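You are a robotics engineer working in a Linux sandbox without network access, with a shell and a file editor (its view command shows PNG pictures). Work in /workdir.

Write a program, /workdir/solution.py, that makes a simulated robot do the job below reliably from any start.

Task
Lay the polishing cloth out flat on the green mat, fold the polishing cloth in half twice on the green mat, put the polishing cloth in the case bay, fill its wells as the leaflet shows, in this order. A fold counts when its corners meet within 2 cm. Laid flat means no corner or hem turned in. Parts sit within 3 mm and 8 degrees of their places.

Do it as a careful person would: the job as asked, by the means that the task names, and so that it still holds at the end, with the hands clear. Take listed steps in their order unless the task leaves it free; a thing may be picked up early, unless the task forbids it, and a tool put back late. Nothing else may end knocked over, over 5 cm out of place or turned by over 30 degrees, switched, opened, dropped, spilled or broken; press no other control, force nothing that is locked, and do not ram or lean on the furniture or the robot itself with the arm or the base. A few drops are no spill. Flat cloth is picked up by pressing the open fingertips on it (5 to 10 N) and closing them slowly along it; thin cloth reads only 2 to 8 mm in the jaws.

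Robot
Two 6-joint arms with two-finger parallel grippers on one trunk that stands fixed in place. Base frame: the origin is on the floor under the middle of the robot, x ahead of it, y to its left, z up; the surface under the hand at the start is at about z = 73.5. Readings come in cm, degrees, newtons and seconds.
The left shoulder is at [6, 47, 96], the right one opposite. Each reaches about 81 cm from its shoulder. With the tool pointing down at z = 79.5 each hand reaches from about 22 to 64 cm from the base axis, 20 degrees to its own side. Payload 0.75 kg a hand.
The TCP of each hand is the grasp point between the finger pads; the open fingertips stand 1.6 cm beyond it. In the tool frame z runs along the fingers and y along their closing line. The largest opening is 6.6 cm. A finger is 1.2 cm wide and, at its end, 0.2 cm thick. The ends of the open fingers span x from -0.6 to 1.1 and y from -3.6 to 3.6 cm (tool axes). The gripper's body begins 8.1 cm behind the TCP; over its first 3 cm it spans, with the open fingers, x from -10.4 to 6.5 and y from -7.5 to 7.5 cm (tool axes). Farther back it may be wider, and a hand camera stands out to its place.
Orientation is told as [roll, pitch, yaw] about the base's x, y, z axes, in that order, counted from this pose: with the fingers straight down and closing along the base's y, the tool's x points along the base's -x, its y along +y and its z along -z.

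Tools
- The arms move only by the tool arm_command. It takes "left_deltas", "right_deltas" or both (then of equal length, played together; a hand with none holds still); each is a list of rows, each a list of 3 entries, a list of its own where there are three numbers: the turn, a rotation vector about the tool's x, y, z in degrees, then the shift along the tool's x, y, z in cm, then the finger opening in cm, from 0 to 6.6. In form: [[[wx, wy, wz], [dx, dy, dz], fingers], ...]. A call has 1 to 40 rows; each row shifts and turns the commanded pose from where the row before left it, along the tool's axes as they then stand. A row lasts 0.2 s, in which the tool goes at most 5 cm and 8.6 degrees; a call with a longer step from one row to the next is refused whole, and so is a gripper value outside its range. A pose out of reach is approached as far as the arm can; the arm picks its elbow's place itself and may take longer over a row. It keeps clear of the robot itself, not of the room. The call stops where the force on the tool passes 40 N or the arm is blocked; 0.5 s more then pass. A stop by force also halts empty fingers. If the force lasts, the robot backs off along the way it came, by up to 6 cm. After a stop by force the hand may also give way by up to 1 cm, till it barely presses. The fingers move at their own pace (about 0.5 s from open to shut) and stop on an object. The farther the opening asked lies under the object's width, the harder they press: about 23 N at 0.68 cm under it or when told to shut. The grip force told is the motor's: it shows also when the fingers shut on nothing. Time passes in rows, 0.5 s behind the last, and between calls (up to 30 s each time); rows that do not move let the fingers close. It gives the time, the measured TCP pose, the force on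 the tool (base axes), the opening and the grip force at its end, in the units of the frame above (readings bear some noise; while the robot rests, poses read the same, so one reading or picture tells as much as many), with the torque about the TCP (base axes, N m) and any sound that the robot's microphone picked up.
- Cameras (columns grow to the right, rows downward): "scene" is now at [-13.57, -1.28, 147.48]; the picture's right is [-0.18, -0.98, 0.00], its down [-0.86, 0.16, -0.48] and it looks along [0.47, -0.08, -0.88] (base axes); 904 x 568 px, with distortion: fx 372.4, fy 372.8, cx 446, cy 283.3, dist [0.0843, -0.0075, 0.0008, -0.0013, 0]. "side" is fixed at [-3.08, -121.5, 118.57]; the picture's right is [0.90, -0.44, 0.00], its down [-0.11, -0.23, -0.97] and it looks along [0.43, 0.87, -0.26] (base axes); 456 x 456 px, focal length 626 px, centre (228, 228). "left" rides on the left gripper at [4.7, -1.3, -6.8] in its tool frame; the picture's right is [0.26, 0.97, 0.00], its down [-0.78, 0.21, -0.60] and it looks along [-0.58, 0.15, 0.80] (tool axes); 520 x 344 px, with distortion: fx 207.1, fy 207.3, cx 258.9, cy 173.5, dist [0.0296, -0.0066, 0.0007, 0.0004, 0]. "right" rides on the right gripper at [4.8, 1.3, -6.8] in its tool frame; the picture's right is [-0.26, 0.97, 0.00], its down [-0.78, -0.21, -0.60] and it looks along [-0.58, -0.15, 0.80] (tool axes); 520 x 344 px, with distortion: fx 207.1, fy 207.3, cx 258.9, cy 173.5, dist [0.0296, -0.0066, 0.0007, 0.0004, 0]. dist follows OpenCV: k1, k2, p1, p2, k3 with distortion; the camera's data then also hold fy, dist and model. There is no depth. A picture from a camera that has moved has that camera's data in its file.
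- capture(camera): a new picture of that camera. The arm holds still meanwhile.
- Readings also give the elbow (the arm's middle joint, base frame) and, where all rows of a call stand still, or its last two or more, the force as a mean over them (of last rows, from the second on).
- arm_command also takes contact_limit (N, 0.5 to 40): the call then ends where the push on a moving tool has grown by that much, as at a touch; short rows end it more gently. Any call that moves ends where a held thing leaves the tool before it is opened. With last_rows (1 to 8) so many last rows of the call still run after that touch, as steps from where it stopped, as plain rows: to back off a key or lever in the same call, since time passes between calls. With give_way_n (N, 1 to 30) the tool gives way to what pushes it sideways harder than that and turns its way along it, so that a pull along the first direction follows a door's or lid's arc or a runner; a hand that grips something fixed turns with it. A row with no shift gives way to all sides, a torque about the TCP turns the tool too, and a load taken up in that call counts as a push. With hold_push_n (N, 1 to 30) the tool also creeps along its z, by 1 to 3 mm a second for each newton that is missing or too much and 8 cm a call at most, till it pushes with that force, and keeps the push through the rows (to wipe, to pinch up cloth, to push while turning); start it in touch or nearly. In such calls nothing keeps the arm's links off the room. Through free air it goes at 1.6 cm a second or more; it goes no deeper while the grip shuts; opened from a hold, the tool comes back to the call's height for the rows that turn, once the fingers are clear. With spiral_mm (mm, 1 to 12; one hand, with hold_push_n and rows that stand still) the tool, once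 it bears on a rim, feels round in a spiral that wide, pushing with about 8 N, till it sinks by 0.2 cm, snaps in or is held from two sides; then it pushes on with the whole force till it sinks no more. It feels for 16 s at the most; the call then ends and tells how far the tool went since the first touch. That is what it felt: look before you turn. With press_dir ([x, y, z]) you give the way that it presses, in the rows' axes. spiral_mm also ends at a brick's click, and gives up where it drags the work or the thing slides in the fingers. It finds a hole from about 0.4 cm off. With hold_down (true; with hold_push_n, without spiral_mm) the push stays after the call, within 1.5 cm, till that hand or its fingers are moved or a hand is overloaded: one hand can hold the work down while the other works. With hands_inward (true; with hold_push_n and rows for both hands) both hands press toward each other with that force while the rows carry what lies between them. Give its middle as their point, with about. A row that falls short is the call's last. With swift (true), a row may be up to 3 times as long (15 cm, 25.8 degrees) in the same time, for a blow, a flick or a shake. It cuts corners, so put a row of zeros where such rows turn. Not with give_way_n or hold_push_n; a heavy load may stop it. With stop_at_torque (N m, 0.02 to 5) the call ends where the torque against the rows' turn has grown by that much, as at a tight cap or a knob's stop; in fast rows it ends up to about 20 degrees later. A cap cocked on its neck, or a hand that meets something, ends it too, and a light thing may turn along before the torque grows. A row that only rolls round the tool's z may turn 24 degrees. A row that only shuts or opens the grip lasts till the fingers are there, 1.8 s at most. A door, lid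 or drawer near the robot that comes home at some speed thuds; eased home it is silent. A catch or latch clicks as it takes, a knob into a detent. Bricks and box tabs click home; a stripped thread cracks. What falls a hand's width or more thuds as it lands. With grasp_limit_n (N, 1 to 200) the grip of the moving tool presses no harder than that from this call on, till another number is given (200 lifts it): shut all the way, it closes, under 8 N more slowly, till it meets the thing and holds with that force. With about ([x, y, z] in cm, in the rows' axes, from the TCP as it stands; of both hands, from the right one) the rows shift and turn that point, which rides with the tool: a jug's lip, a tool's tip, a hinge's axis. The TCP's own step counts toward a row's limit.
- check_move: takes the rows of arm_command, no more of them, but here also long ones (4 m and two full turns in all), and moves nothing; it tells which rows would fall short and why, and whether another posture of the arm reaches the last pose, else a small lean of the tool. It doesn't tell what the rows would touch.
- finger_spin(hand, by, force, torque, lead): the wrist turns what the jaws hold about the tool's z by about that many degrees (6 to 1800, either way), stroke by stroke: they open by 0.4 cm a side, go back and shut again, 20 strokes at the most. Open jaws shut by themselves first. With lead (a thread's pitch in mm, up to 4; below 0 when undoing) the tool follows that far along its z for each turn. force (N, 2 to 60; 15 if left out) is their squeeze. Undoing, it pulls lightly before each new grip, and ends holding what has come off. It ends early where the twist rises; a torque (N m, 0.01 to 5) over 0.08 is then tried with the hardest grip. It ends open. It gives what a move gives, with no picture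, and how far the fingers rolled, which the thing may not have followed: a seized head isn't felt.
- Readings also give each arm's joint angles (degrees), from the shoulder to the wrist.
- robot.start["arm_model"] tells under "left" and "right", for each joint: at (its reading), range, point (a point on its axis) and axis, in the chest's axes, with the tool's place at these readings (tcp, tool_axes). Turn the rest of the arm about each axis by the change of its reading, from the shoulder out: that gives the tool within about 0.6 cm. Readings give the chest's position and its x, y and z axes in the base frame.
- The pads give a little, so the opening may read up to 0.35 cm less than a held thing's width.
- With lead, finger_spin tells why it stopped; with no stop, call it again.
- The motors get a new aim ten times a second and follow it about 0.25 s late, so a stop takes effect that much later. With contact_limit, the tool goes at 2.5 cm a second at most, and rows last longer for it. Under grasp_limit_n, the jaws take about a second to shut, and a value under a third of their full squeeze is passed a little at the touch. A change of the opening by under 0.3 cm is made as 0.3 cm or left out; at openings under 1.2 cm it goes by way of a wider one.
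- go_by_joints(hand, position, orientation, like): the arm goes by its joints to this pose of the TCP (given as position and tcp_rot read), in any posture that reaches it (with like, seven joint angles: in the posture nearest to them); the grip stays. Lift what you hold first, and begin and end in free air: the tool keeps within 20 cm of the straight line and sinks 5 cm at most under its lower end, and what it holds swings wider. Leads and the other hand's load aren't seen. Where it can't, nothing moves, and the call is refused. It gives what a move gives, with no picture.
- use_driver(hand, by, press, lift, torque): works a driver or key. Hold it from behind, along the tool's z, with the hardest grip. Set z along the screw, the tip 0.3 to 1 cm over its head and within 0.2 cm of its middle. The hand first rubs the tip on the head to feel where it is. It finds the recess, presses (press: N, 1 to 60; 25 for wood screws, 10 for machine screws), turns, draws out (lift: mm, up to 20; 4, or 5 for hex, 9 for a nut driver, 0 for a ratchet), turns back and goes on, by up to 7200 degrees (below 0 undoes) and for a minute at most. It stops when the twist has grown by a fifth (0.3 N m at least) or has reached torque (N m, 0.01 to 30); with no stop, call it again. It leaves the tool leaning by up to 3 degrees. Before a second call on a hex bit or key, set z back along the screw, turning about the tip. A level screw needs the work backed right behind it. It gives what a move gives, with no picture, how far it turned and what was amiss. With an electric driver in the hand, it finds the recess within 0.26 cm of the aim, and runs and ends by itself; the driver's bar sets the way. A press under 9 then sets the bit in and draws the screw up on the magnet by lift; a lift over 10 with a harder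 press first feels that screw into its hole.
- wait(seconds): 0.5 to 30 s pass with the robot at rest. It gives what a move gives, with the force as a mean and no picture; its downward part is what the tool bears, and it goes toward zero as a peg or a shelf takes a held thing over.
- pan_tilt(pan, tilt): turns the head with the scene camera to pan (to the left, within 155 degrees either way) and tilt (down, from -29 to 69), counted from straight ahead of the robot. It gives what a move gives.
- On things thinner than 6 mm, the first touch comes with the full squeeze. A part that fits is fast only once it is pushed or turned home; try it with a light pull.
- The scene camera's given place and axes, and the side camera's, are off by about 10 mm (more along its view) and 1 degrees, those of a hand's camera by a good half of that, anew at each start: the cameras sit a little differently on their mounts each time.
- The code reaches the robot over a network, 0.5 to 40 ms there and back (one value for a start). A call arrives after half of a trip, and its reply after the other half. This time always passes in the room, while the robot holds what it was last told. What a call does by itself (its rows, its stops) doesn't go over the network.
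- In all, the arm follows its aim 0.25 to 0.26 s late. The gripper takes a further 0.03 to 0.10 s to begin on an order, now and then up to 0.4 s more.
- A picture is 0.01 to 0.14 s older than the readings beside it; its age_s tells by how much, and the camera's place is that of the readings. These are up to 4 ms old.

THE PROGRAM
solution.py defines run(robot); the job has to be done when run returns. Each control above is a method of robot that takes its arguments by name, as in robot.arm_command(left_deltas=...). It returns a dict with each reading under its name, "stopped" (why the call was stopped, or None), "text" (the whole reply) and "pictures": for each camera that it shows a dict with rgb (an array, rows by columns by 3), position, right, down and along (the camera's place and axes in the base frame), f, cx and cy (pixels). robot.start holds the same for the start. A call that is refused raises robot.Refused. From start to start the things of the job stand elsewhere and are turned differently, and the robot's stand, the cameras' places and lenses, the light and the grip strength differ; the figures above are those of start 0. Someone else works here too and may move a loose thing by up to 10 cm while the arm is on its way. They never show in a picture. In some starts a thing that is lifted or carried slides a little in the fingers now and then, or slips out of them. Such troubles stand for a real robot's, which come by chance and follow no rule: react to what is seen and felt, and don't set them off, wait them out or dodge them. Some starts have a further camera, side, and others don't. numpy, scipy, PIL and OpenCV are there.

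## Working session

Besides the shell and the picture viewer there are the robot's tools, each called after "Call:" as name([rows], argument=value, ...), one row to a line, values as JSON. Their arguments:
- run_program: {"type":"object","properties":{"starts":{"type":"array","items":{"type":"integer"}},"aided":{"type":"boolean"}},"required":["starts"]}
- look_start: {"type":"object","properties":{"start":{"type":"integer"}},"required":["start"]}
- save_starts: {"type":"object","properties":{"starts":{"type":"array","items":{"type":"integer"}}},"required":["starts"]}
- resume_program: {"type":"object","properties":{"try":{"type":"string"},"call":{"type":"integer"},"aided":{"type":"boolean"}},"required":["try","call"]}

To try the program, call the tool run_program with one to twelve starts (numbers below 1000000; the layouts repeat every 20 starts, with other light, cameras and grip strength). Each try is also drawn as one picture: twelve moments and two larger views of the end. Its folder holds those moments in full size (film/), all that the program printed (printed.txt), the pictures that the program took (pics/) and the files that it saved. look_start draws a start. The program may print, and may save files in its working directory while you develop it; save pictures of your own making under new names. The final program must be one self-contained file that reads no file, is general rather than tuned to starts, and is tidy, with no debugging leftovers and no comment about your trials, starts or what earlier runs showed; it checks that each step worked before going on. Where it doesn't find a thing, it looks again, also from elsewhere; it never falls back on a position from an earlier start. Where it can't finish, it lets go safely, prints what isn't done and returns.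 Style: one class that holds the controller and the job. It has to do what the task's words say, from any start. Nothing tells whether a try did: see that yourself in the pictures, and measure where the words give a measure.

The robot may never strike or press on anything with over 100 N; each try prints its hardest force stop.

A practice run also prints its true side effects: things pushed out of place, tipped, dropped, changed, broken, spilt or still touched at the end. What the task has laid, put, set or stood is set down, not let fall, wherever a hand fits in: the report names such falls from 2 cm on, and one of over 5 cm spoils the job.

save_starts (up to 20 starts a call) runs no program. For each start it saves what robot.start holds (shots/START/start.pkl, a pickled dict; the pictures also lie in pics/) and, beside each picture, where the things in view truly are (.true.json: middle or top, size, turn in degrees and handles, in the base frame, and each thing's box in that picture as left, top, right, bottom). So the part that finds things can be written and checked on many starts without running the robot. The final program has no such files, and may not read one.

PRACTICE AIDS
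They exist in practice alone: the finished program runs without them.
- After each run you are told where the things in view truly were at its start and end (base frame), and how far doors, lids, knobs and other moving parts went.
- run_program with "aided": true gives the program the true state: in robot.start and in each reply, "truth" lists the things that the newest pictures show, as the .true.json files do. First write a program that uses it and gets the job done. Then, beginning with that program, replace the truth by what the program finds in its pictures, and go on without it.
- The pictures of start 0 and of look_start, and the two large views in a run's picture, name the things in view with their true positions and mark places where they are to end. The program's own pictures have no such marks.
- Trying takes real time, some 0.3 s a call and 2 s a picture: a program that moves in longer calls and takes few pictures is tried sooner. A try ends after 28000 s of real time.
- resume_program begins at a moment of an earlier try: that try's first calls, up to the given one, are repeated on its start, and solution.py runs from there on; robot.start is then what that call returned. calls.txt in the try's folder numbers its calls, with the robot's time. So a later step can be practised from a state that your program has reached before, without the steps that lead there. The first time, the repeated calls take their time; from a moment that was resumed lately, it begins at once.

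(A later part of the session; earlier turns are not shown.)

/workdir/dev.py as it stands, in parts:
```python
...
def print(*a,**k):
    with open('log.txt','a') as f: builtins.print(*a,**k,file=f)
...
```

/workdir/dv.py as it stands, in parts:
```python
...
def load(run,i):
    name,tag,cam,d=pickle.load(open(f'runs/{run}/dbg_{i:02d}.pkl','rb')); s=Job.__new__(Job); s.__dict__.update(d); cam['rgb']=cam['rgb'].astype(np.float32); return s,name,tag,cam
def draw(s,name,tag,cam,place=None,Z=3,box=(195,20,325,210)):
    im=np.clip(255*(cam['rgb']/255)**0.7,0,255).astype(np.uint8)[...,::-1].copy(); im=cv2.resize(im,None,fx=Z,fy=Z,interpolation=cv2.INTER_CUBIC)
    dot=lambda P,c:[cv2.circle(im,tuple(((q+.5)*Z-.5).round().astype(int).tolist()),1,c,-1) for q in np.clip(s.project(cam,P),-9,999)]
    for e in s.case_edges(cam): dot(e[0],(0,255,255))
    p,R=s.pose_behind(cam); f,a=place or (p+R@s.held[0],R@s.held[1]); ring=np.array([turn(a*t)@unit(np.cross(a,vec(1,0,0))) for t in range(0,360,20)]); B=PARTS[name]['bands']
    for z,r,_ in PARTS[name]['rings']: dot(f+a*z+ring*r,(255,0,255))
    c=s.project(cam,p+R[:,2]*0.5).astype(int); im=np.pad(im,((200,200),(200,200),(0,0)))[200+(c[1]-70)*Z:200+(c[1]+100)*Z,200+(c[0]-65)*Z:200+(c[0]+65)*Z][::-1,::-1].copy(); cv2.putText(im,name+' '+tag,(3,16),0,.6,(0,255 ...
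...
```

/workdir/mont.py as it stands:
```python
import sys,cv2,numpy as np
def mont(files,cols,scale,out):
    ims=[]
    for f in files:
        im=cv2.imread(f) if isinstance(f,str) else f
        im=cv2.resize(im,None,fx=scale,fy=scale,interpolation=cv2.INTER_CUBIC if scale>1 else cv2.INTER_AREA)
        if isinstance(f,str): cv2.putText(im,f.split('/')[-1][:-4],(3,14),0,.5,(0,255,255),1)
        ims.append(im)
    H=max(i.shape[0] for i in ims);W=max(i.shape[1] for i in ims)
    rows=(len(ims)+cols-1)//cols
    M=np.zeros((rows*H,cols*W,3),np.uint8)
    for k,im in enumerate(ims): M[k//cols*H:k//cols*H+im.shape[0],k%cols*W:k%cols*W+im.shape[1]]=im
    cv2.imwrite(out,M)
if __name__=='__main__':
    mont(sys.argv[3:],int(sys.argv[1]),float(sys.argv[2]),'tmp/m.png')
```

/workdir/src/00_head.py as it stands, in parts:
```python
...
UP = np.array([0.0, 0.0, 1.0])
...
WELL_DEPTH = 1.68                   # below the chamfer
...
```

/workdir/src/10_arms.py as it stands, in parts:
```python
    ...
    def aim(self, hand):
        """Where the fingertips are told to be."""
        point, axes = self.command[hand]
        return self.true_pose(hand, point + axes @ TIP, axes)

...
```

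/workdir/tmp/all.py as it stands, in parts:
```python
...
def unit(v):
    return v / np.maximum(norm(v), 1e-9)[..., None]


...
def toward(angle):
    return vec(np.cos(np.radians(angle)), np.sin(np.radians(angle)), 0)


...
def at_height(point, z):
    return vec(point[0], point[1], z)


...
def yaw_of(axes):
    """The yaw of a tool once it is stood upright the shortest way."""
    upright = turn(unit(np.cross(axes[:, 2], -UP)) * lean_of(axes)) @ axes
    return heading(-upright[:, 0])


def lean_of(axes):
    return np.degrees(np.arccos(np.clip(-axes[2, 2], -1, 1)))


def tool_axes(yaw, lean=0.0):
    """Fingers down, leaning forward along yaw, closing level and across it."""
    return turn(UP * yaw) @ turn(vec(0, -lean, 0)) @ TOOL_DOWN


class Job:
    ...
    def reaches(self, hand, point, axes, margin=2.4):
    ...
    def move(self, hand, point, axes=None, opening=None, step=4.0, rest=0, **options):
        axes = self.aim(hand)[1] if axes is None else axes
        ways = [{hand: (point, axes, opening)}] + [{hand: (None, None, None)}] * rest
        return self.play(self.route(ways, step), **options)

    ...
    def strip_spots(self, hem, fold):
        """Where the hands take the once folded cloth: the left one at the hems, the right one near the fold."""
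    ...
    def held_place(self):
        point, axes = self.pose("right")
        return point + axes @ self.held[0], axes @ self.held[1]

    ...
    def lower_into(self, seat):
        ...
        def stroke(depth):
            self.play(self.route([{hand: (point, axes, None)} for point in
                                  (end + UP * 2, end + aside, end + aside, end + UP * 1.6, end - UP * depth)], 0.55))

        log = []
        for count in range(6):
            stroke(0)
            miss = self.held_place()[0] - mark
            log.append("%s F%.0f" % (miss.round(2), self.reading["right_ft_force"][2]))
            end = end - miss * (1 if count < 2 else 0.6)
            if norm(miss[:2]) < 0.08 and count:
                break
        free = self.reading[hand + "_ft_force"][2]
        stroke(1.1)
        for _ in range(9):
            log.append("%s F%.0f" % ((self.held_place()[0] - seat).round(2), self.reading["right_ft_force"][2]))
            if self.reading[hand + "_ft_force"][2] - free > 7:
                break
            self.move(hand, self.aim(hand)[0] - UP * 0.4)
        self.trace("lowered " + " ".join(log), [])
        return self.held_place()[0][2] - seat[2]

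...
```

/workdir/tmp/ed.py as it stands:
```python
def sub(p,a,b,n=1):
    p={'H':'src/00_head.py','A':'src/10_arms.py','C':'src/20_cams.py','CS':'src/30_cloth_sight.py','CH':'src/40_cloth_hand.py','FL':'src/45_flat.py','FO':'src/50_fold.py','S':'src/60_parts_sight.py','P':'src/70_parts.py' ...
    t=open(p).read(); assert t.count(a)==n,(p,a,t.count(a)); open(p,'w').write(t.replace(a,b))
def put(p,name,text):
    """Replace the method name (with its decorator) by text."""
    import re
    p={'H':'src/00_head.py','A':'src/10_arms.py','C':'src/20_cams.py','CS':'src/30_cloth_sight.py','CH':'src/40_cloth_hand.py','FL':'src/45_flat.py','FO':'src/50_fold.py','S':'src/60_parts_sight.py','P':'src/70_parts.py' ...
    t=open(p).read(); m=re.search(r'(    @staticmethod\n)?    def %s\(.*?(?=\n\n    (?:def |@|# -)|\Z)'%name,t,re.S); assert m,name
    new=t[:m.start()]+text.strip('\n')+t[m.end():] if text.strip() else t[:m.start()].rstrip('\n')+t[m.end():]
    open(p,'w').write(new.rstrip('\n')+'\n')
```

Call:
resume_program(try="067_start0", call=181, aided=true)

```text
start 0: the program ran to its end; ended at 699 s after 351 calls; force stops 0; side effects: none; picture: runs/076_start0/film.png
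truly, at the start (base frame, cm): polishing cloth middle [51.6, 38.3, 74.9], its own corners [[55.9, 45.3, 72.0], [48.5, 39.7, 73.6], [42.5, 30.1, 73.6], [62.6, 35.6, 73.6]], 27% lying open; green mat top [51.0, 6.0, 73.7], turned -90.0 degrees; case bay top [56.5, -25.0, 73.9], turned -90.0 degrees; lens spray middle [32.7, -27.9, 77.9], turned 76.0 degrees; dust blower middle [41.3, -27.2, 77.9], turned -83.0 degrees; swab tube middle [33.1, -17.2, 77.3], turned -169.0 degrees; dusting brush middle [42.0, -33.4, 77.1], turned -109.0 degrees; grease pot middle [41.3, -20.6, 75.3], turned 159.0 degrees; colour filter middle [36.6, -38.0, 75.1], turned -121.0 degrees; colour filter middle [49.2, -49.6, 75.1], turned 172.0 degrees; optics care case middle [56.5, -30.0, 74.7], turned -90.0 degrees; narrow copper plate middle [37.0, -49.5, 74.9], turned -90.0 degrees; wide copper plate middle [37.0, -54.5, 74.9], turned -90.0 degrees; plate rest middle [37.0, -58.5, 74.1], turned 0.0 degrees; wide copper plate middle [37.0, -61.3, 74.9], turned -90.0 degrees; lower cell frame middle [47.0, -60.0, 74.1], turned -90.0 degrees
truly, at the end (base frame, cm): polishing cloth middle [55.4, -22.8, 74.3], its own corners [[63.0, -15.7, 74.7], [62.5, -15.9, 74.2], [62.5, -16.1, 74.0], [61.4, -15.6, 74.5]], 26% lying open; green mat top [51.0, 6.0, 73.7], turned -90.0 degrees; case bay top [56.4, -25.1, 73.9], turned -90.0 degrees; lens spray middle [63.7, -37.4, 78.3], turned 92.0 degrees; dust blower middle [63.7, -42.3, 78.3], turned -126.0 degrees; swab tube middle [58.3, -37.4, 77.7], turned 156.0 degrees; dusting brush middle [58.3, -42.4, 77.5], turned -123.0 degrees; grease pot middle [53.9, -39.9, 75.7], turned 132.0 degrees; colour filter middle [49.3, -37.4, 75.5],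 turned -123.0 degrees; colour filter middle [49.2, -42.3, 75.5], turned 177.0 degrees; narrow copper plate middle [37.0, -49.5, 74.9], turned -90.0 degrees; wide copper plate middle [37.0, -54.5, 74.9], turned -90.0 degrees; plate rest middle [37.0, -58.5, 74.1], turned 0.0 degrees; wide copper plate middle [37.0, -61.3, 74.9], turned -90.0 degrees; narrow copper plate middle [37.0, -66.7, 74.9], turned -90.0 degrees; lower cell frame middle [47.0, -60.0, 74.1], turned -90.0 degrees
```

```bash
cd /workdir; grep "lowered\|case None\|case (\|STOP\|TEXT" runs/076_start0/log.txt | sed 's/ t=[0-9.]*//; s/  */ /g; s/\[ /[/g; s/0\./\./g' | cut -c1-560; grep "held" runs/076_start0/log.txt | grep -v "0. 0. 0. 0." | head -12
```

```text
[215] lowered [-.24 -.15 -.19] F3 [-.1 -.01 -.2 ] F3 [-.03 .03 . ] F2 [.33 .03 1.55] F5 [.34 .03 1.52] F7 [.49 .07 1.49] F10
[235] lowered [.2 .07 .15] F2 [.14 -.01 .03] F2 [-.18 .02 -.36] F2 [.08 .09 .07] F1 [.07 -.07 .11] F3 [-.11 -.03 -.25] F1 [.17 .05 1.27] F3 [.22 .08 1.03] F3 [.2 .04 .61] F4 [.2 .07 .24] F4 [.29 .04 .04] F6 [.46 .04 .03] F9
[271] lowered [.42 .46 1.49] F2 [-.35 -.05 -.2 ] F3 [-.04 .04 -.12] F2 [.42 .06 1.8 ] F10
[283] lowered [-.43 .41 -.22] F2 [.07 -.04 -.04] F1 [.24 .07 1.69] F6 [.24 .08 1.66] F9
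[300] lowered [.06 .46 .37] F2 [-.35 .06 -.27] F1 [.21 .02 .14] F3 [.01 -.05 .01] F2 [.21 .08 1.58] F6 [.15 .08 .85] F2 [.04 .04 .2 ] F1 [.11 .05 .15] F5 [.15 .07 .13] F9
[335] lowered [.04 .06 .1 ] F3 [-.09 -.03 .02] F3 [.05 . .08] F2 [.08 -.04 1.87] F12
[354] lowered [.2 -.04 .08] F2 [.14 -.08 .1 ] F2 [-.02 .09 .05] F2 [-.16 -.08 -.1 ] F3 [.1 -.02 .12] F3 [-.12 -.08 -.17] F2 [.08 .06 1.15] F3 [.08 .03 .77] F3 [.1 .02 .32] F3 [.1 -.01 .22] F6 [.14 -.01 .2 ] F11
[392] lowered [-.14 .28 -.09] F2 [-.05 -.11 -.09] F1 [-.12 .07 -.01] F3 [.06 .08 .16] F3 [-.11 -.09 -.11] F1 [-.08 .06 .06] F3 [.35 .09 1.74] F8 [.42 .12 1.72] F12
[409] lowered [-.26 -.17 -.1 ] F2 [.09 .04 .11] F4 [-.03 .02 -.04] F2 [.17 -.02 1.29] F4 [.15 -.02 .86] F4 [.15 -.04 .44] F4 [.14 -.05 .02] F5 [.27 -. . ] F8 [.33 .02 -.03] F12
[449] lowered [-.47 -.08 -.29] F2 [.07 -.06 .15] F1 [-.07 -.08 .02] F2 [-.13 -.01 -.08] F2 [.14 .06 .05] F2 [-.05 -.08 -.08] F2 [.08 -. 1.24] F3 [.11 .01 .89] F2 [.1 . .49] F3 [.1 -.02 .13] F5 [.12 -.02 .1 ] F10
[485] lowered [-.62 .01 -.35] F2 [.17 .04 .05] F3 [-.07 -.03 .05] F4 [.06 .1 1.18] F3 [.05 .09 .77] F2 [.07 .06 .4 ] F3 [.06 .12 .27] F8 [.09 .11 .24] F16
[520] lowered [-.66 .04 -.36] F4 [.05 .1 -.07] F3 [-.02 -.07 .03] F2 [.14 .11 1.15] F2 [.12 .09 .88] F4 [.14 .05 .48] F6 [.11 .02 .28] F10
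case None ('lens sp', [63.7, -37.4], 73.9, 0) ('dust bl', [63.7, -42.3], 73.9, 0) ('swab tu', [58.3, -37.4], 73.9, 0) ('dusting', [58.3, -42.4], 73.9, 0) ('grease ', [53.9, -39.9], 73.9, 0) ('colour ', [49.3, -37.4], 73.9, 0) ('colour ', [49.2, -42.3], 73.9, 0)
[202] held 0.74 change [-0.1  -0.05 -0.15  0.5 ] t=260.8
[206] held 0.76 change [0.03 0.   0.   0.5 ] t=263.5
[216] held 0.79 change [ 0.17 -0.03  0.    5.  ] t=280.1
[220] held 0.78 change [-0.25  0.03  0.   -6.  ] t=283.2
[223] held 0.74 change [0.03 0.   0.   0.  ] t=285.3
[260] held 0.60 change [ 0.25 -0.03 -0.3   0.  ] t=337.8
[272] held 0.66 change [0.   0.02 0.   0.  ] t=356.1
[276] held 0.65 change [ 0.  0.  0. -1.] t=359.2
[284] held 0.66 change [-0.03  0.    0.    0.  ] t=372.7
[288] held 0.65 change [ 0.    0.    0.05 -0.5 ] t=375.9
[324] held 0.66 change [ 0.05  0.02 -0.25  1.  ] t=422.5
[328] held 0.64 change [-0.03 -0.02 -0.05 -1.  ] t=425.8
```

```bash
cd /workdir; python3 - <<'EOF'
from dv import *
I=[i for i in range(len(glob.glob('runs/076_start0/dbg_*'))) if load('076_start0',i)[2]=='stall']
ims=[]
for i in I[:5]: ims.append(draw(*load('076_start0',i-1),Z=4)[330:,110:410])
for i in I[:5]: ims.append(draw(*load('076_start0',i),Z=4)[330:,110:410])
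mont(ims,5,0.95,'tmp/m.png')
EOF
```

```text
(no output)
```

View /workdir/tmp/m.png

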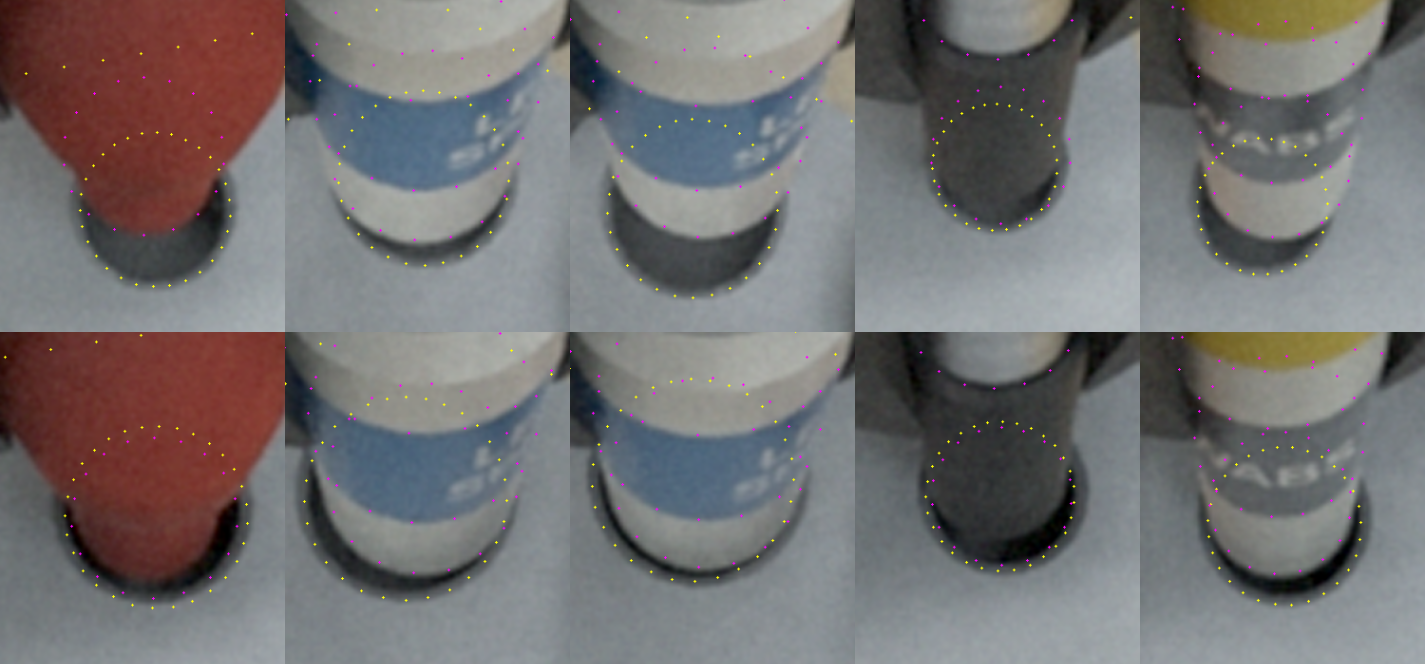

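```bash
cd /workdir; python3 - <<'EOF'
exec(open('tmp/ed.py').read())
sub('P','''        free = self.reading[hand + "_ft_force"][2]
        stroke(1.1)
        for _ in range(9):
            log.append("%s F%.0f" % ((self.held_place()[0] - seat).round(2), self.reading["right_ft_force"][2]))
            if self.reading[hand + "_ft_force"][2] - free > 7:
                break
            self.move(hand, self.aim(hand)[0] - UP * 0.4)
''','''        free, end = self.reading[hand + "_ft_force"][2], end - toward(out) * 0.14  # the wrist trails outward
        stroke(1.1)
        for count in range(11):
            miss, push = self.held_place()[0] - seat, self.reading[hand + "_ft_force"][2] - free
            log.append("%s F%.0f" % (miss.round(2), self.reading["right_ft_force"][2]))
            on_rim = miss[2] > WELL_DEPTH - 0.45
            if count > 4 if on_rim else push > 7:
                break
            shift = UP * np.clip((push - 4) / 12, -0.3, 0.3) - unit(at_height(miss, 0)) * 0.25 if on_rim else -UP * 0.4
            self.move(hand, self.aim(hand)[0] + shift)
''')
EOF
cat lg.py | head -20; for r in 0 7 14; do echo == $r; grep -h "hang\|laid\|area\|STOP\|draw out" runs/067_start$r/log.txt | sed 's/ t=[0-9.]*//; s/  */ /g; s/\[ /[/g; s/ F \[[^]]*\]//g; s/ gf [0-9.]*//g' | cut -c1-230 | head -24; done
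```

```text
# python3 lg.py run... : compact logs
import sys,re
for r in sys.argv[1:]:
    print('==',r)
    for l in open(f'runs/{r}/log.txt'):
        l=l.rstrip()
        if l.startswith(('left','right','mat ')): continue
        l=re.sub(r' t=[\d.]+','',l); l=re.sub(r' lag \[[^]]*\]','',l); l=re.sub(r' F \[[^]]*\]','',l); l=re.sub(r' r\d+,\d+','',l)
        l=re.sub(r'\[ +','[',l); l=re.sub(r' +',' ',l).replace(', ',',').replace('yaw ','y').replace('lean ','l').replace(' at ',' ')
        if l.startswith(' area'): l=re.sub(r' y-?\d+ a\d+ b[\d.]+','',l)
        print(l[:190])
== 0
 area 231 sides 16.5 20.4 over 22.8 | [-8.6 24. ] y11 a84 b0.3 r6,10 d0.3 | [11.2 29.5] y-171 a107 b0.2 r4,7 d1.4 | [-1.8 41.3] y-58 a109 b0.3 r5,5 d1.5 | [-3.9 21.3] y88 a123 b0.2 r4,6 d2.2
[17] draw out [-8.64 24.05 0.1 ]
 area 364 sides 21.1 29.4 over 4.6 | [5.3 10.4] y-178 a98 b0.4 r11,30 d0.6 | [-11.4 23.2] y-58 a105 b0.4 r8,6 d1.1 | [-14.5 -11.2] y71 a38 b0.7 r10,32 d3.0 | [-6.9 22.7] y-125 a126 b0.0 r5,1 d3.1
[59] hang 27.1 | l at [-11.6 13.9 32.7] lag [0.6 1. 0.3] yaw 44 lean 25 op 0.13 | r at [-11.5 -13.7 32.2] lag [0.5 -1.1 0.8] yaw 136 lean 24 op 0.22
[61] laid | l at [10.4 13. 0.3] lag [0.6 0.6 -0. ] yaw 45 lean 11 op 0.11 | r at [11. -13.3 0.5] lag [0. -0.1 -0.2] yaw 135 lean 32 op 0.21
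 area 769 sides 29.5 29.5 over -0.6 | [-17.6 15. ] y-48 a90 b0.3 r25,31 d0.1 | [-15.8 -14.5] y52 a96 b0.3 r32,25 d0.3 | [11.5 13. ] y-146 a83 b0.5 r30,11 d0.6 | [11.7 -13. ] y134 a53 b0.2 r11,1 d2.8
[91] hang 29.3 | l at [2.7 14.9 32.1] lag [0.3 1.2 0.9] yaw -46 lean 24 op 0.16 | r at [2.4 -15. 32.7] lag [0.7 -0.9 0.3] yaw 46 lean 31 op 0.24
[93] laid | l at [-15.1 13.9 0.9] lag [-0.4 0.6 -0.6] yaw -45 lean 2 op 0.16 | r at [-15.3 -14.5 0.3] lag [-0.2 0.1 -0. ] yaw 45 lean 0 op 0.24
 area 864 sides 29.6 29.9 over -2.9 | [14.5 -15.5] y137 a86 b0.2 r32,31 d0.1 | [-14.9 14.1] y-45 a90 b0.3 r32,32 d0.1 | [-15.3 -15. ] y42 a82 b0.3 r32,15 d0.4 | [14.7 14.4] y-136 a87 b0.5 r32,32 d0.4
[119] laid | l at [-17. 13.5 1.5] lag [0.2 0.5 -0.5] yaw -90 lean 1 op 0.27 | r at [-16.8 -13.8 1.2] lag [-0. -0.1 -0.2] yaw 90 lean 1 op 0.22
 area 451 sides 15.5 30.2 over -0.0 | [-2.7 -15.1] y136 a89 b0.3 r32,17 d0.1 | [-17.8 -15.7] y47 a86 b0.3 r17,32 d0.1 | [-3.1 15. ] y-134 a83 b0.3 r17,32 d0.3 | [-18.6 14.4] y-42 a91 b0.5 r32,16 d0.7
[158] laid | l at [3.5 6.3 1.2] lag [0.3 -0. -0. ] yaw 45 lean 4 op 0.18 | r at [-4.5 -2.1 1.6] lag [-0.3 -0.2 -0.4] yaw 45 lean 25 op 0.21
 area 234 sides 15.8 16.0 over -2.5 | [-2.7 16.3] y-102 a100 b0.3 r6,16 d0.6 | [6.3 5.3] y178 a99 b0.5 r15,14 d1.0 | [-4.1 -4.9] y87 a97 b0.6 r13,16 d1.1 | [-14.8 6.2] y-4 a97 b0.7 r9,15 d1.4
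[177] laid | r at [5.8 -35.9 1. ] lag [0.4 -1. 0.8] yaw -1 lean 1 op 0.37
== 7
 area 203 sides 15.2 19.4 over 17.4 | [4.3 25.3] y-164 a91 b0.3 r6,8 d0.5 | [-7.5 36. ] y-74 a87 b0.3 r8,5 d0.6 | [-14.3 19.3] y6 a98 b0.1 r5,10 d0.7 | [-10.1 15.9] y84 a123 b0.3 r6,6 d1.8
[15] draw out [-14.31 19.26 0.1 ]
 area 246 sides 14.3 31.4 over 11.8 | [0.2 20.5] y-138 a104 b0.1 r8,6 d0.8 | [-11.7 30.8] y-60 a76 b0.7 r6,9 d1.7 | [-4.2 28.5] y-163 a56 b0.5 r8,4 d2.4 | [-14. -1.] y75 a24 b1.6 r5,32 d6.1
[55] hang 25.1 | l at [-11.6 15.3 32.5] lag [0.6 1. 0.4] yaw 44 lean 25 op 0.12 | r at [-11.6 -10.3 32.5] lag [0.5 -1. 0.5] yaw 136 lean 25 op 0.15
[57] laid | l at [10.9 14.1 1. ] lag [0.2 0.9 -0.7] yaw 45 lean 26 op 0.1 | r at [10.6 -10. 0.2] lag [0.4 -0. 0.1] yaw 135 lean 19 op 0.15
 area 773 sides 28.9 31.8 over -0.6 | [-17.3 17.9] y-49 a96 b0.1 r17,15 d0.3 | [-16.2 -11. ] y49 a98 b0.2 r32,27 d0.4 | [14. 12.3] y-174 a78 b0.8 r5,6 d2.2 | [12.1 -10.4] y131 a34 b0.2 r5,1 d3.8
[86] hang 28.4 | l at [2.6 16.9 32. ] lag [0.4 1.2 1. ] yaw -46 lean 26 op 0.12 | r at [2.6 -12. 31.9] lag [0.4 -1.1 1.1] yaw 46 lean 24 op 0.1
[88] laid | l at [-15. 16.1 1. ] lag [-0.5 0.5 -0.7] yaw -45 lean 1 op 0.12 | r at [-14.8 -11.7 0.8] lag [-0.7 -0. -0.5] yaw 45 lean 1 op 0.1
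 area 855 sides 29.6 30.0 over -1.5 | [14.5 -13. ] y134 a88 b0.2 r32,32 d0.0 | [-14.8 -12.2] y43 a86 b0.2 r32,32 d0.1 | [14.9 17. ] y-136 a85 b0.4 r32,32 d0.2 | [-14.2 16.1] y-44 a102 b0.1 r29,29 d0.6
[114] laid | l at [-16.8 16.3 1.4] lag [-0. 0.4 -0.4] yaw -90 lean 1 op 0.28 | r at [-16.7 -10.9 1.2] lag [-0.1 0.1 -0.2] yaw 90 lean 1 op 0.28
 area 448 sides 15.4 29.9 over -0.6 | [-17.9 17.8] y-45 a90 b0.2 r32,17 d0.1 | [-2.9 -12. ] y135 a90 b0.1 r32,16 d0.1 | [-17.8 -12. ] y45 a91 b0.3 r16,32 d0.1 | [-2.4 17.9] y-137 a85 b0.3 r17,32 d0.2
== 14
 area 229 sides 15.4 23.2 over 17.0 | [-4. 16.] y0 a81 b0.4 r6,6 d0.8 | [0.4 12.6] y84 a120 b0.3 r16,6 d1.4 | [5.9 36. ] y-88 a98 b0.6 r5,6 d1.6 | [14.1 19.6] y157 a131 b0.1 r5,7 d2.2
[17] draw out [-4.01 16.02 0.1 ]
 area 311 sides 15.5 34.5 over 4.6 | [-8.5 23.5] y-76 a84 b0.3 r7,15 d0.2 | [2.7 17.3] y-161 a86 b0.4 r15,9 d0.3 | [4.4 9.2] y-139 a94 b0.3 r6,8 d0.4 | [-11. -11.2] y57 a25 b1.7 r7,6 d6.5
[59] hang 26.3 | l at [-11.5 14.7 33. ] lag [0.5 1.4 0. ] yaw 44 lean 26 op 0.21 | r at [-12. -12.1 32.1] lag [1. -1. 0.9] yaw 136 lean 25 op 0.18
[61] laid | l at [10.5 13.6 0.4] lag [0.5 1.1 -0.1] yaw 45 lean 1 op 0.18 | r at [10.3 -10.6 1.1] lag [0.7 -1. -0.8] yaw 135 lean 44 op 0.18
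 area 743 sides 28.0 30.2 over -1.2 | [-14.3 15.6] y-65 a89 b0.3 r12,5 d0.3 | [-16.1 -12.6] y48 a98 b0.2 r32,21 d0.4 | [11.9 14.8] y-136 a75 b0.3 r9,16 d0.6
 [77] STOP stopped in row 1 (left hand): the force on the tool passed its limit at 45 N (the readings are from after the stop); the commanded pose is now the measured one
[86] hang 25.7 | l at [2.6 14.2 32.2] lag [0.4 1.5 0.8] yaw -46 lean 24 op 0.18 | r at [2. -11.9 33.9] lag [1.1 -0.8 -0.9] yaw 46 lean 44 op 0.23
[88] laid | l at [-15.1 14.3 0.5] lag [-0.4 0.1 -0.2] yaw -45 lean 1 op 0.16 | r at [-15.1 -11.1 1.7] lag [-0.4 -0.2 -1.4] yaw 45 lean 1 op 0.23
 area 745 sides 27.7 29.9 over -2.1 | [12.7 13.2] y-137 a85 b0.4 r32,31 d0.4 | [-14.8 15.3] y-49 a80 b0.4 r31,32 d0.6 | [9.3 -16.5] y125 a103 b0.3 r11,17 d0.6 | [-15.8 -11.3] y22 a66 b0.4 r4,4 d2.0
[112] hang 24.4 | l at [2.7 13.7 32.1] lag [0.3 1.4 0.9] yaw -46 lean 24 op 0.18 | r at [1.9 -11.1 33. ] lag [1.1 -0.9 -0. ] yaw 46 lean 45 op 0.12
[113] laid | l at [3. 13.1 31.8] lag [0. 0.6 0.7] yaw -45 lean 57 op 0.18 | r at [2.1 -9.9 32.5] lag [0.9 -0.7 -0. ] yaw 46 lean 62 op 0.12
 area 291 sides 10.9 31.8 over -0.8 | [1.1 -16.9] y41 a96 b0.4 r9,32 d0.6 | [10.6 12.4] y-138 a85 b0.3 r4,21 d0.6 | [1.4 13.4] y-51 a118 b0.2 r7,5 d1.8 | [8.6 -17.9] y123 a109 b0.2 r1,8 d2.4
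[141] hang 26.6 | l at [2.9 14.9 32.2] lag [0.1 1.2 0.8] yaw -46 lean 24 op 0.39 | r at [2.2 -12.2 33.1] lag [0.8 -0.9 -0.1] yaw 45 lean 43 op 0.16
[143] laid | l at [-14.9 14.4 0.6] lag [-0.6 0.4 -0.3] yaw -45 lean 1 op 0.39 | r at [-15.3 -11.4 1.9] lag [-0.2 -0.4 -1.6] yaw 45 lean 1 op 0.18
 area 346 sides 14.4 30.9 over -1.2 | [-1.4 15.8] y-130 a84 b0.3 r8,23 d0.2 | [-15.5 -12. ] y33 a85 b0.5 r9,8 d0.7 | [-7.8 -13.5] y115 a105 b0.3 r7,8 d0.9 | [-1.3 -5. ] y164 a120 b0.1 r1,9 d2.7
[147] draw out [-15.5 -12.04 0.1 ]
 area 222 sides 14.1 26.2 over -4.1 | [-0.9 14.7] y-101 a71 b0.3 r8,14 d0.7 | [-9.1 9.9] y-39 a86 b0.2 r5,4 d0.9 | [3.4 2.4] y158 a122 b0.1 r6,7 d1.7 | [-10.7 -12.8] y73 a51 b0.7 r24,13 d2.4
[196] hang 30.9 | l at [3. 17.1 32.3] lag [-0. 1.1 0.7] yaw -46 lean 24 op 0.23 | r at [2. -14.3 33.3] lag [1.1 -0.9 -0.3] yaw 46 lean 39 op 0.28
[198] laid | l at [-15.2 15.8 0.7] lag [-0.2 0.3 -0.4] yaw -45 lean 0 op 0.23 | r at [-15.2 -12.6 1.8] lag [-0.3 -0.4 -1.5] yaw 45 lean 1 op 0.25
 area 452 sides 21.9 33.0 over -1.4 | [5.8 6. ] y-144 a119 b0.2 r22,8 d1.2 | [-15.4 -14.3] y42 a53 b1.0 r4,4 d4.0
[202] draw out [5.85 5.98 0.1 ]
 area 293 sides 16.0 25.9 over -1.4 | [-1.1 -12. ] y172 a103 b0.2 r8,7 d0.8 | [-17.3 -14.3] y38 a101 b0.6 r13,7 d1.2 | [0.4 8.6] y-152 a69 b0.6 r7,14 d1.5
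[250] hang 31.6 | l at [3.1 17.5 32.2] lag [-0.1 0.7 0.8] yaw 122 lean 24 op 0.18 | r at [2.2 -14.5 34. ] lag [0.8 -0.6 -1. ] yaw 45 lean 40 op 0.25
```

```bash
cd /workdir; tail -12 runs/067_start7/log.txt | cut -c1-330; echo; tail -14 runs/067_start0/log.txt | cut -c1-250; python3 - <<'EOF'
from dv import *
import pickle
s=Job.__new__(Job); s.shoulder={'left':vec(6,47,96),'right':vec(6,-47,96)}; s.arm_errors={h:[] for h in HANDS}; s.places={}
for m in ((51,6),(51,16),(46,11),(46,6),(51,1),(56,16),(51,-4),(46,1),(51,11),(46,16)):
    s.mat=vec(*m,73.7); o=[]
    for y in (-3,0,3):
        end=vec(max(m[0]-16.8,32),m[1]+y,73.7); sp=s.strip_spots(end+vec(14.6,0,0),end-vec(.6,0,0))
        o.append(sp and [(round(yaw_of(a)),round(lean_of(a))) for _,a in sp.values()])
    print(m,o)
EOF
```

```text
RESULT fold1 0.77
[134] slid [-1.36  0.08 -0.02] t=176.7
  [136] TEXT right hand out of reach, approached as far as the arm can: row 2 (row 2: the arm would meet the other arm; short by 1.8 cm and 0.0 degrees)
  [139] TEXT right hand out of reach, approached as far as the arm can: row 1 (row 1: the arm would meet the other arm; short by 1.0 cm and 0.0 degrees)
  [140] TEXT right hand out of reach, approached as far as the arm can: row 1 (row 1: the arm would meet the other arm; short by 1.2 cm and 0.0 degrees)
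  [141] TEXT right hand out of reach, approached as far as the arm can: row 1 (row 1: the arm would meet the other arm; short by 1.0 cm and 0.0 degrees)
  [142] TEXT right hand out of reach, approached as far as the arm can: row 1 (row 1: the arm would meet the other arm; short by 1.1 cm and 0.0 degrees)
  [143] TEXT right hand out of reach, approached as far as the arm can: row 1 (row 1: the arm would meet the other arm; short by 1.2 cm and 0.0 degrees)
  [144] TEXT right hand out of reach, approached as far as the arm can: row 1 (row 1: the arm would meet the other arm; short by 1.2 cm and 0.0 degrees)
  [147] TEXT right hand out of reach, approached as far as the arm can: row 8 (row 8: the arm would meet the other arm; short by 0.4 cm and 0.0 degrees)
[148] pinch t=192.2 | l at [-3.4  2.9  1.6] lag [-0.3  0.1  0.1] yaw -0 lean 27 F [-4.8, 8.3, -1.3] op 0.17 gf 26.3 | r at [-16.8   2.3   1.2] lag [-0.5 -0.1 -0.2] yaw 1 lean 40 F [-1.2, -2.6, -4.2] op 0.0 gf 22.1
RESULT fold2 failed

    area 451 sides 15.5 30.2 over -0.0 | [ -2.7 -15.1] y136 a89 b0.3 r32,17 d0.1 | [-17.8 -15.7] y47 a86 b0.3 r17,32 d0.1 | [-3.1 15. ] y-134 a83 b0.3 r17,32 d0.3 | [-18.6  14.4] y-42 a91 b0.5 r32,16 d0.7
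RESULT fold1 0.71
[140] slid [-1.35 -0.09  0.05] t=179.6
[155] pinch t=197.9 | l at [-3.7  0.2  1.5] lag [ 0.4 -0.2  1.3] yaw 3 lean 9 F [3.0, -3.4, -5.5] op 0.18 gf 23.3 | r at [-15.9  -0.8   1.4] lag [-0.1  0.2  1.5] yaw 2 lean 24 F [6.6, 17.5, -5.3] op 0.19 gf 18.9
[155] square at [-0.52  2.    0.  ] 45 cost 6 t=197.9
[158] laid t=207.4 | l at [3.5 6.3 1.2] lag [ 0.3 -0.  -0. ] yaw 45 lean 4 F [-15.7, 11.4, 2.3] op 0.18 gf 22.9 | r at [-4.5 -2.1  1.6] lag [-0.3 -0.2 -0.4] yaw 45 lean 25 F [2.9, 3.4, 2.6] op 0.21 gf 19.4
[162] SNAP 5 see t=214.2 [[-3.3, 16.1, 0.7], [-3.9, 15.3, 0.2], [-3.7, 15.2, 0.1], [-4.8, 15.4, 0.4]] top 76.2 open 0.26
    area 234 sides 15.8 16.0 over -2.5 | [-2.7 16.3] y-102 a100 b0.3 r6,16 d0.6 | [6.3 5.3] y178 a99 b0.5 r15,14 d1.0 | [-4.1 -4.9] y87 a97 b0.6 r13,16 d1.1 | [-14.8   6.2] y-4 a97 b0.7 r9,15 d1.4
SPREAD 3d 1.68 2d 1.66
[176] pinch t=228.7 | r at [-0.7  1.6  1.2] lag [0.2 0.3 1.9] yaw 44 lean 40 F [6.5, 10.7, -6.1] op 0.34 gf 23.2
[177] laid t=235.3 | r at [  5.8 -35.9   1. ] lag [ 0.4 -1.   0.8] yaw -1 lean 1 F [15.1, 7.6, -2.6] op 0.37 gf 23.3
True
[181] SNAP 6 end t=241.3 [[12.0, -21.6, 0.9], [11.6, -21.7, 0.5], [11.6, -21.9, 0.3], [10.5, -21.5, 0.9]] top 76.1 open 0.25
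SPREAD 3d 1.50 2d 1.50
(51, 6) [[(0, 14), (0, 28)], [(0, 10), (0, 24)], [(0, 10), (10, 28)]]
(51, 16) [[(0, 10), (30, 34)], None, None]
(46, 11) [[(0, 10), (0, 26)], [(0, 10), (20, 26)], [(0, 10), (30, 34)]]
(46, 6) [[(0, 10), (0, 24)], [(0, 10), (0, 24)], [(0, 10), (10, 24)]]
(51, 1) [[(0, 36), (0, 40)], [(0, 22), (0, 36)], [(0, 12), (0, 26)]]
(56, 16) [None, None, None]
(51, -4) [None, None, [(0, 30), (0, 40)]]
(46, 1) [[(0, 28), (0, 40)], [(0, 16), (0, 30)], [(0, 10), (0, 24)]]
(51, 11) [[(0, 10), (0, 34)], [(0, 10), (20, 30)], [(0, 10), (30, 38)]]
(46, 16) [[(0, 10), (20, 38)], None, None]
```

```bash
cd /workdir; python3 - <<'EOF'
from dv import *
s=Job.__new__(Job); s.shoulder={'left':vec(6,47,96),'right':vec(6,-47,96)}; s.arm_errors={h:[] for h in HANDS}; s.places={}
def least(h,p,yaw,margin,dz=1.2):
    for lean in range(0,47,2):
        if s.reaches(h,vec(*p,73.8+.49*np.sin(np.radians(lean))-dz),tool_axes(yaw,lean),margin): return lean
for margin in (2.4,1.6,1.0):
    print('margin',margin)
    print(' L hem layout7',[(p,least('left',p,0,margin),least('left',p,-15,margin)) for p in ((48.8,-1),(47.6,-.5),(47,0))])
    print(' R fold layout5',[(p,[least('right',p,y,margin) for y in (0,20,30,40,50)]) for p in ((40.7,13),(39.5,12.5),(39,12))])
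    print(' R fold1 layout5',[(p,[least('right',p,y,margin) for y in (90,70,60,50)]) for p in ((54.8,.1),(53,-1.4))])
    print(' L fold1 layout7',[(p,[least('left',p,-y,margin) for y in (90,70,60,50)]) for p in ((49.8,12),)])
    print(' L far corner layout5',[(p,[least('left',p,y,margin) for y in (45,0,-20)]) for p in ((67,28),)],'R',[least('right',(67,0),y,margin) for y in (135,45)])
EOF
cat runs/067_start0/log.txt | head -3 | cut -c1-300; cat runs/067_start7/log.txt | head -3 | cut -c1-300;  cat runs/067_start14/log.txt | head -3 | cut -c1-300
```

```text
margin 2.4
 L hem layout7 [((48.8, -1), 30, 22), ((47.6, -0.5), 24, 18), ((47, 0), 20, 16)]
 R fold layout5 [((40.7, 13), [None, None, 46, 38, 34]), ((39.5, 12.5), [None, None, 38, 34, 30]), ((39, 12), [None, None, 34, 30, 28])]
 R fold1 layout5 [((54.8, 0.1), [None, 34, 30, 30]), ((53, -1.4), [34, 24, 22, 22])]
 L fold1 layout7 [((49.8, 12), [0, 0, 0, 0])]
 L far corner layout5 [((67, 28), [None, 18, 18])] R [None, None]
margin 1.6
 L hem layout7 [((48.8, -1), 26, 20), ((47.6, -0.5), 20, 16), ((47, 0), 16, 14)]
 R fold layout5 [((40.7, 13), [None, None, 42, 36, 34]), ((39.5, 12.5), [None, None, 36, 32, 30]), ((39, 12), [None, 44, 32, 28, 26])]
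 R fold1 layout5 [((54.8, 0.1), [None, 32, 28, 28]), ((53, -1.4), [32, 22, 20, 20])]
 L fold1 layout7 [((49.8, 12), [0, 0, 0, 0])]
 L far corner layout5 [((67, 28), [None, 16, 16])] R [None, None]
margin 1.0
 L hem layout7 [((48.8, -1), 26, 20), ((47.6, -0.5), 20, 14), ((47, 0), 16, 12)]
 R fold layout5 [((40.7, 13), [None, None, 42, 36, 32]), ((39.5, 12.5), [None, None, 36, 30, 28]), ((39, 12), [None, 42, 32, 28, 26])]
 R fold1 layout5 [((54.8, 0.1), [None, 30, 28, 26]), ((53, -1.4), [32, 22, 20, 20])]
 L fold1 layout7 [((49.8, 12), [0, 0, 0, 0])]
 L far corner layout5 [((67, 28), [None, 16, 14])] R [None, None]
left [-0.08  0.19  0.32] [array([ 1.47,  2.27, -0.12,  4.22,  1.6 ,  0.06]), array([ 1.79,  1.51, -0.15,  3.99,  1.5 ,  0.56])]
right [-0.28 -0.17  0.09] [array([ 1.8 , -1.82,  0.27,  0.8 ,  0.27,  4.56]), array([ 1.82, -1.71,  0.27,  1.64,  0.49,  4.32])]
mat [53.34  6.48 73.7 ] [0.   0.   0.45] offset [2.34 0.48 0.  ] head [ 1.47  0.11  0.81 -0.03  0.98 -0.05] {'left': array([0.98, 1.  , 0.95]), 'right': array([1.01, 1.  , 0.96]), 'scene': array([1.01, 1.  , 0.97])}
left [ 0.6   0.62 -0.36] [array([ 1.66,  1.95,  0.08, -1.26, -0.48, -1.86]), array([ 2.02,  1.59,  0.18, -0.83, -0.28, -1.64])]
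right [ 0.06  0.29 -0.36] [array([ 2.27, -1.75,  0.14, -1.23, -0.67,  3.84]), array([ 2.4 , -1.32,  0.06, -1.44, -0.52,  3.73])]
mat [53.73 -3.97 73.7 ] [0.   0.   0.17] offset [2.73 0.03 0.  ] head [ 3.54 -0.44 -1.11  0.23  1.09 -0.01] {'left': array([0.97, 1.  , 0.99]), 'right': array([0.98, 1.  , 1.02]), 'scene': array([0.98, 1.  , 1.01])}
left [ 0.09 -0.3  -0.94] [array([-1.12, -1.07,  0.1 , -2.77, -1.74,  0.32]), array([-0.95, -0.62,  0.07, -2.91, -1.64, -0.07])]
right [-1.18 -0.39  0.23] [array([-0.71,  1.42,  0.07,  4.15,  0.73, -1.59]), array([-0.85,  1.49, -0.02,  4.3 ,  0.88, -2.08])]
mat [44.69 16.19 73.7 ] [ 0.    0.   -1.03] offset [-1.31  0.19  0.  ] head [-1.56  1.19  1.88 -0.84 -0.1  -0.43] {'left': array([0.99, 1.  , 1.  ]), 'right': array([0.98, 1.  , 1.02]), 'scene': array([0.98, 1.  , 1.02])}
```

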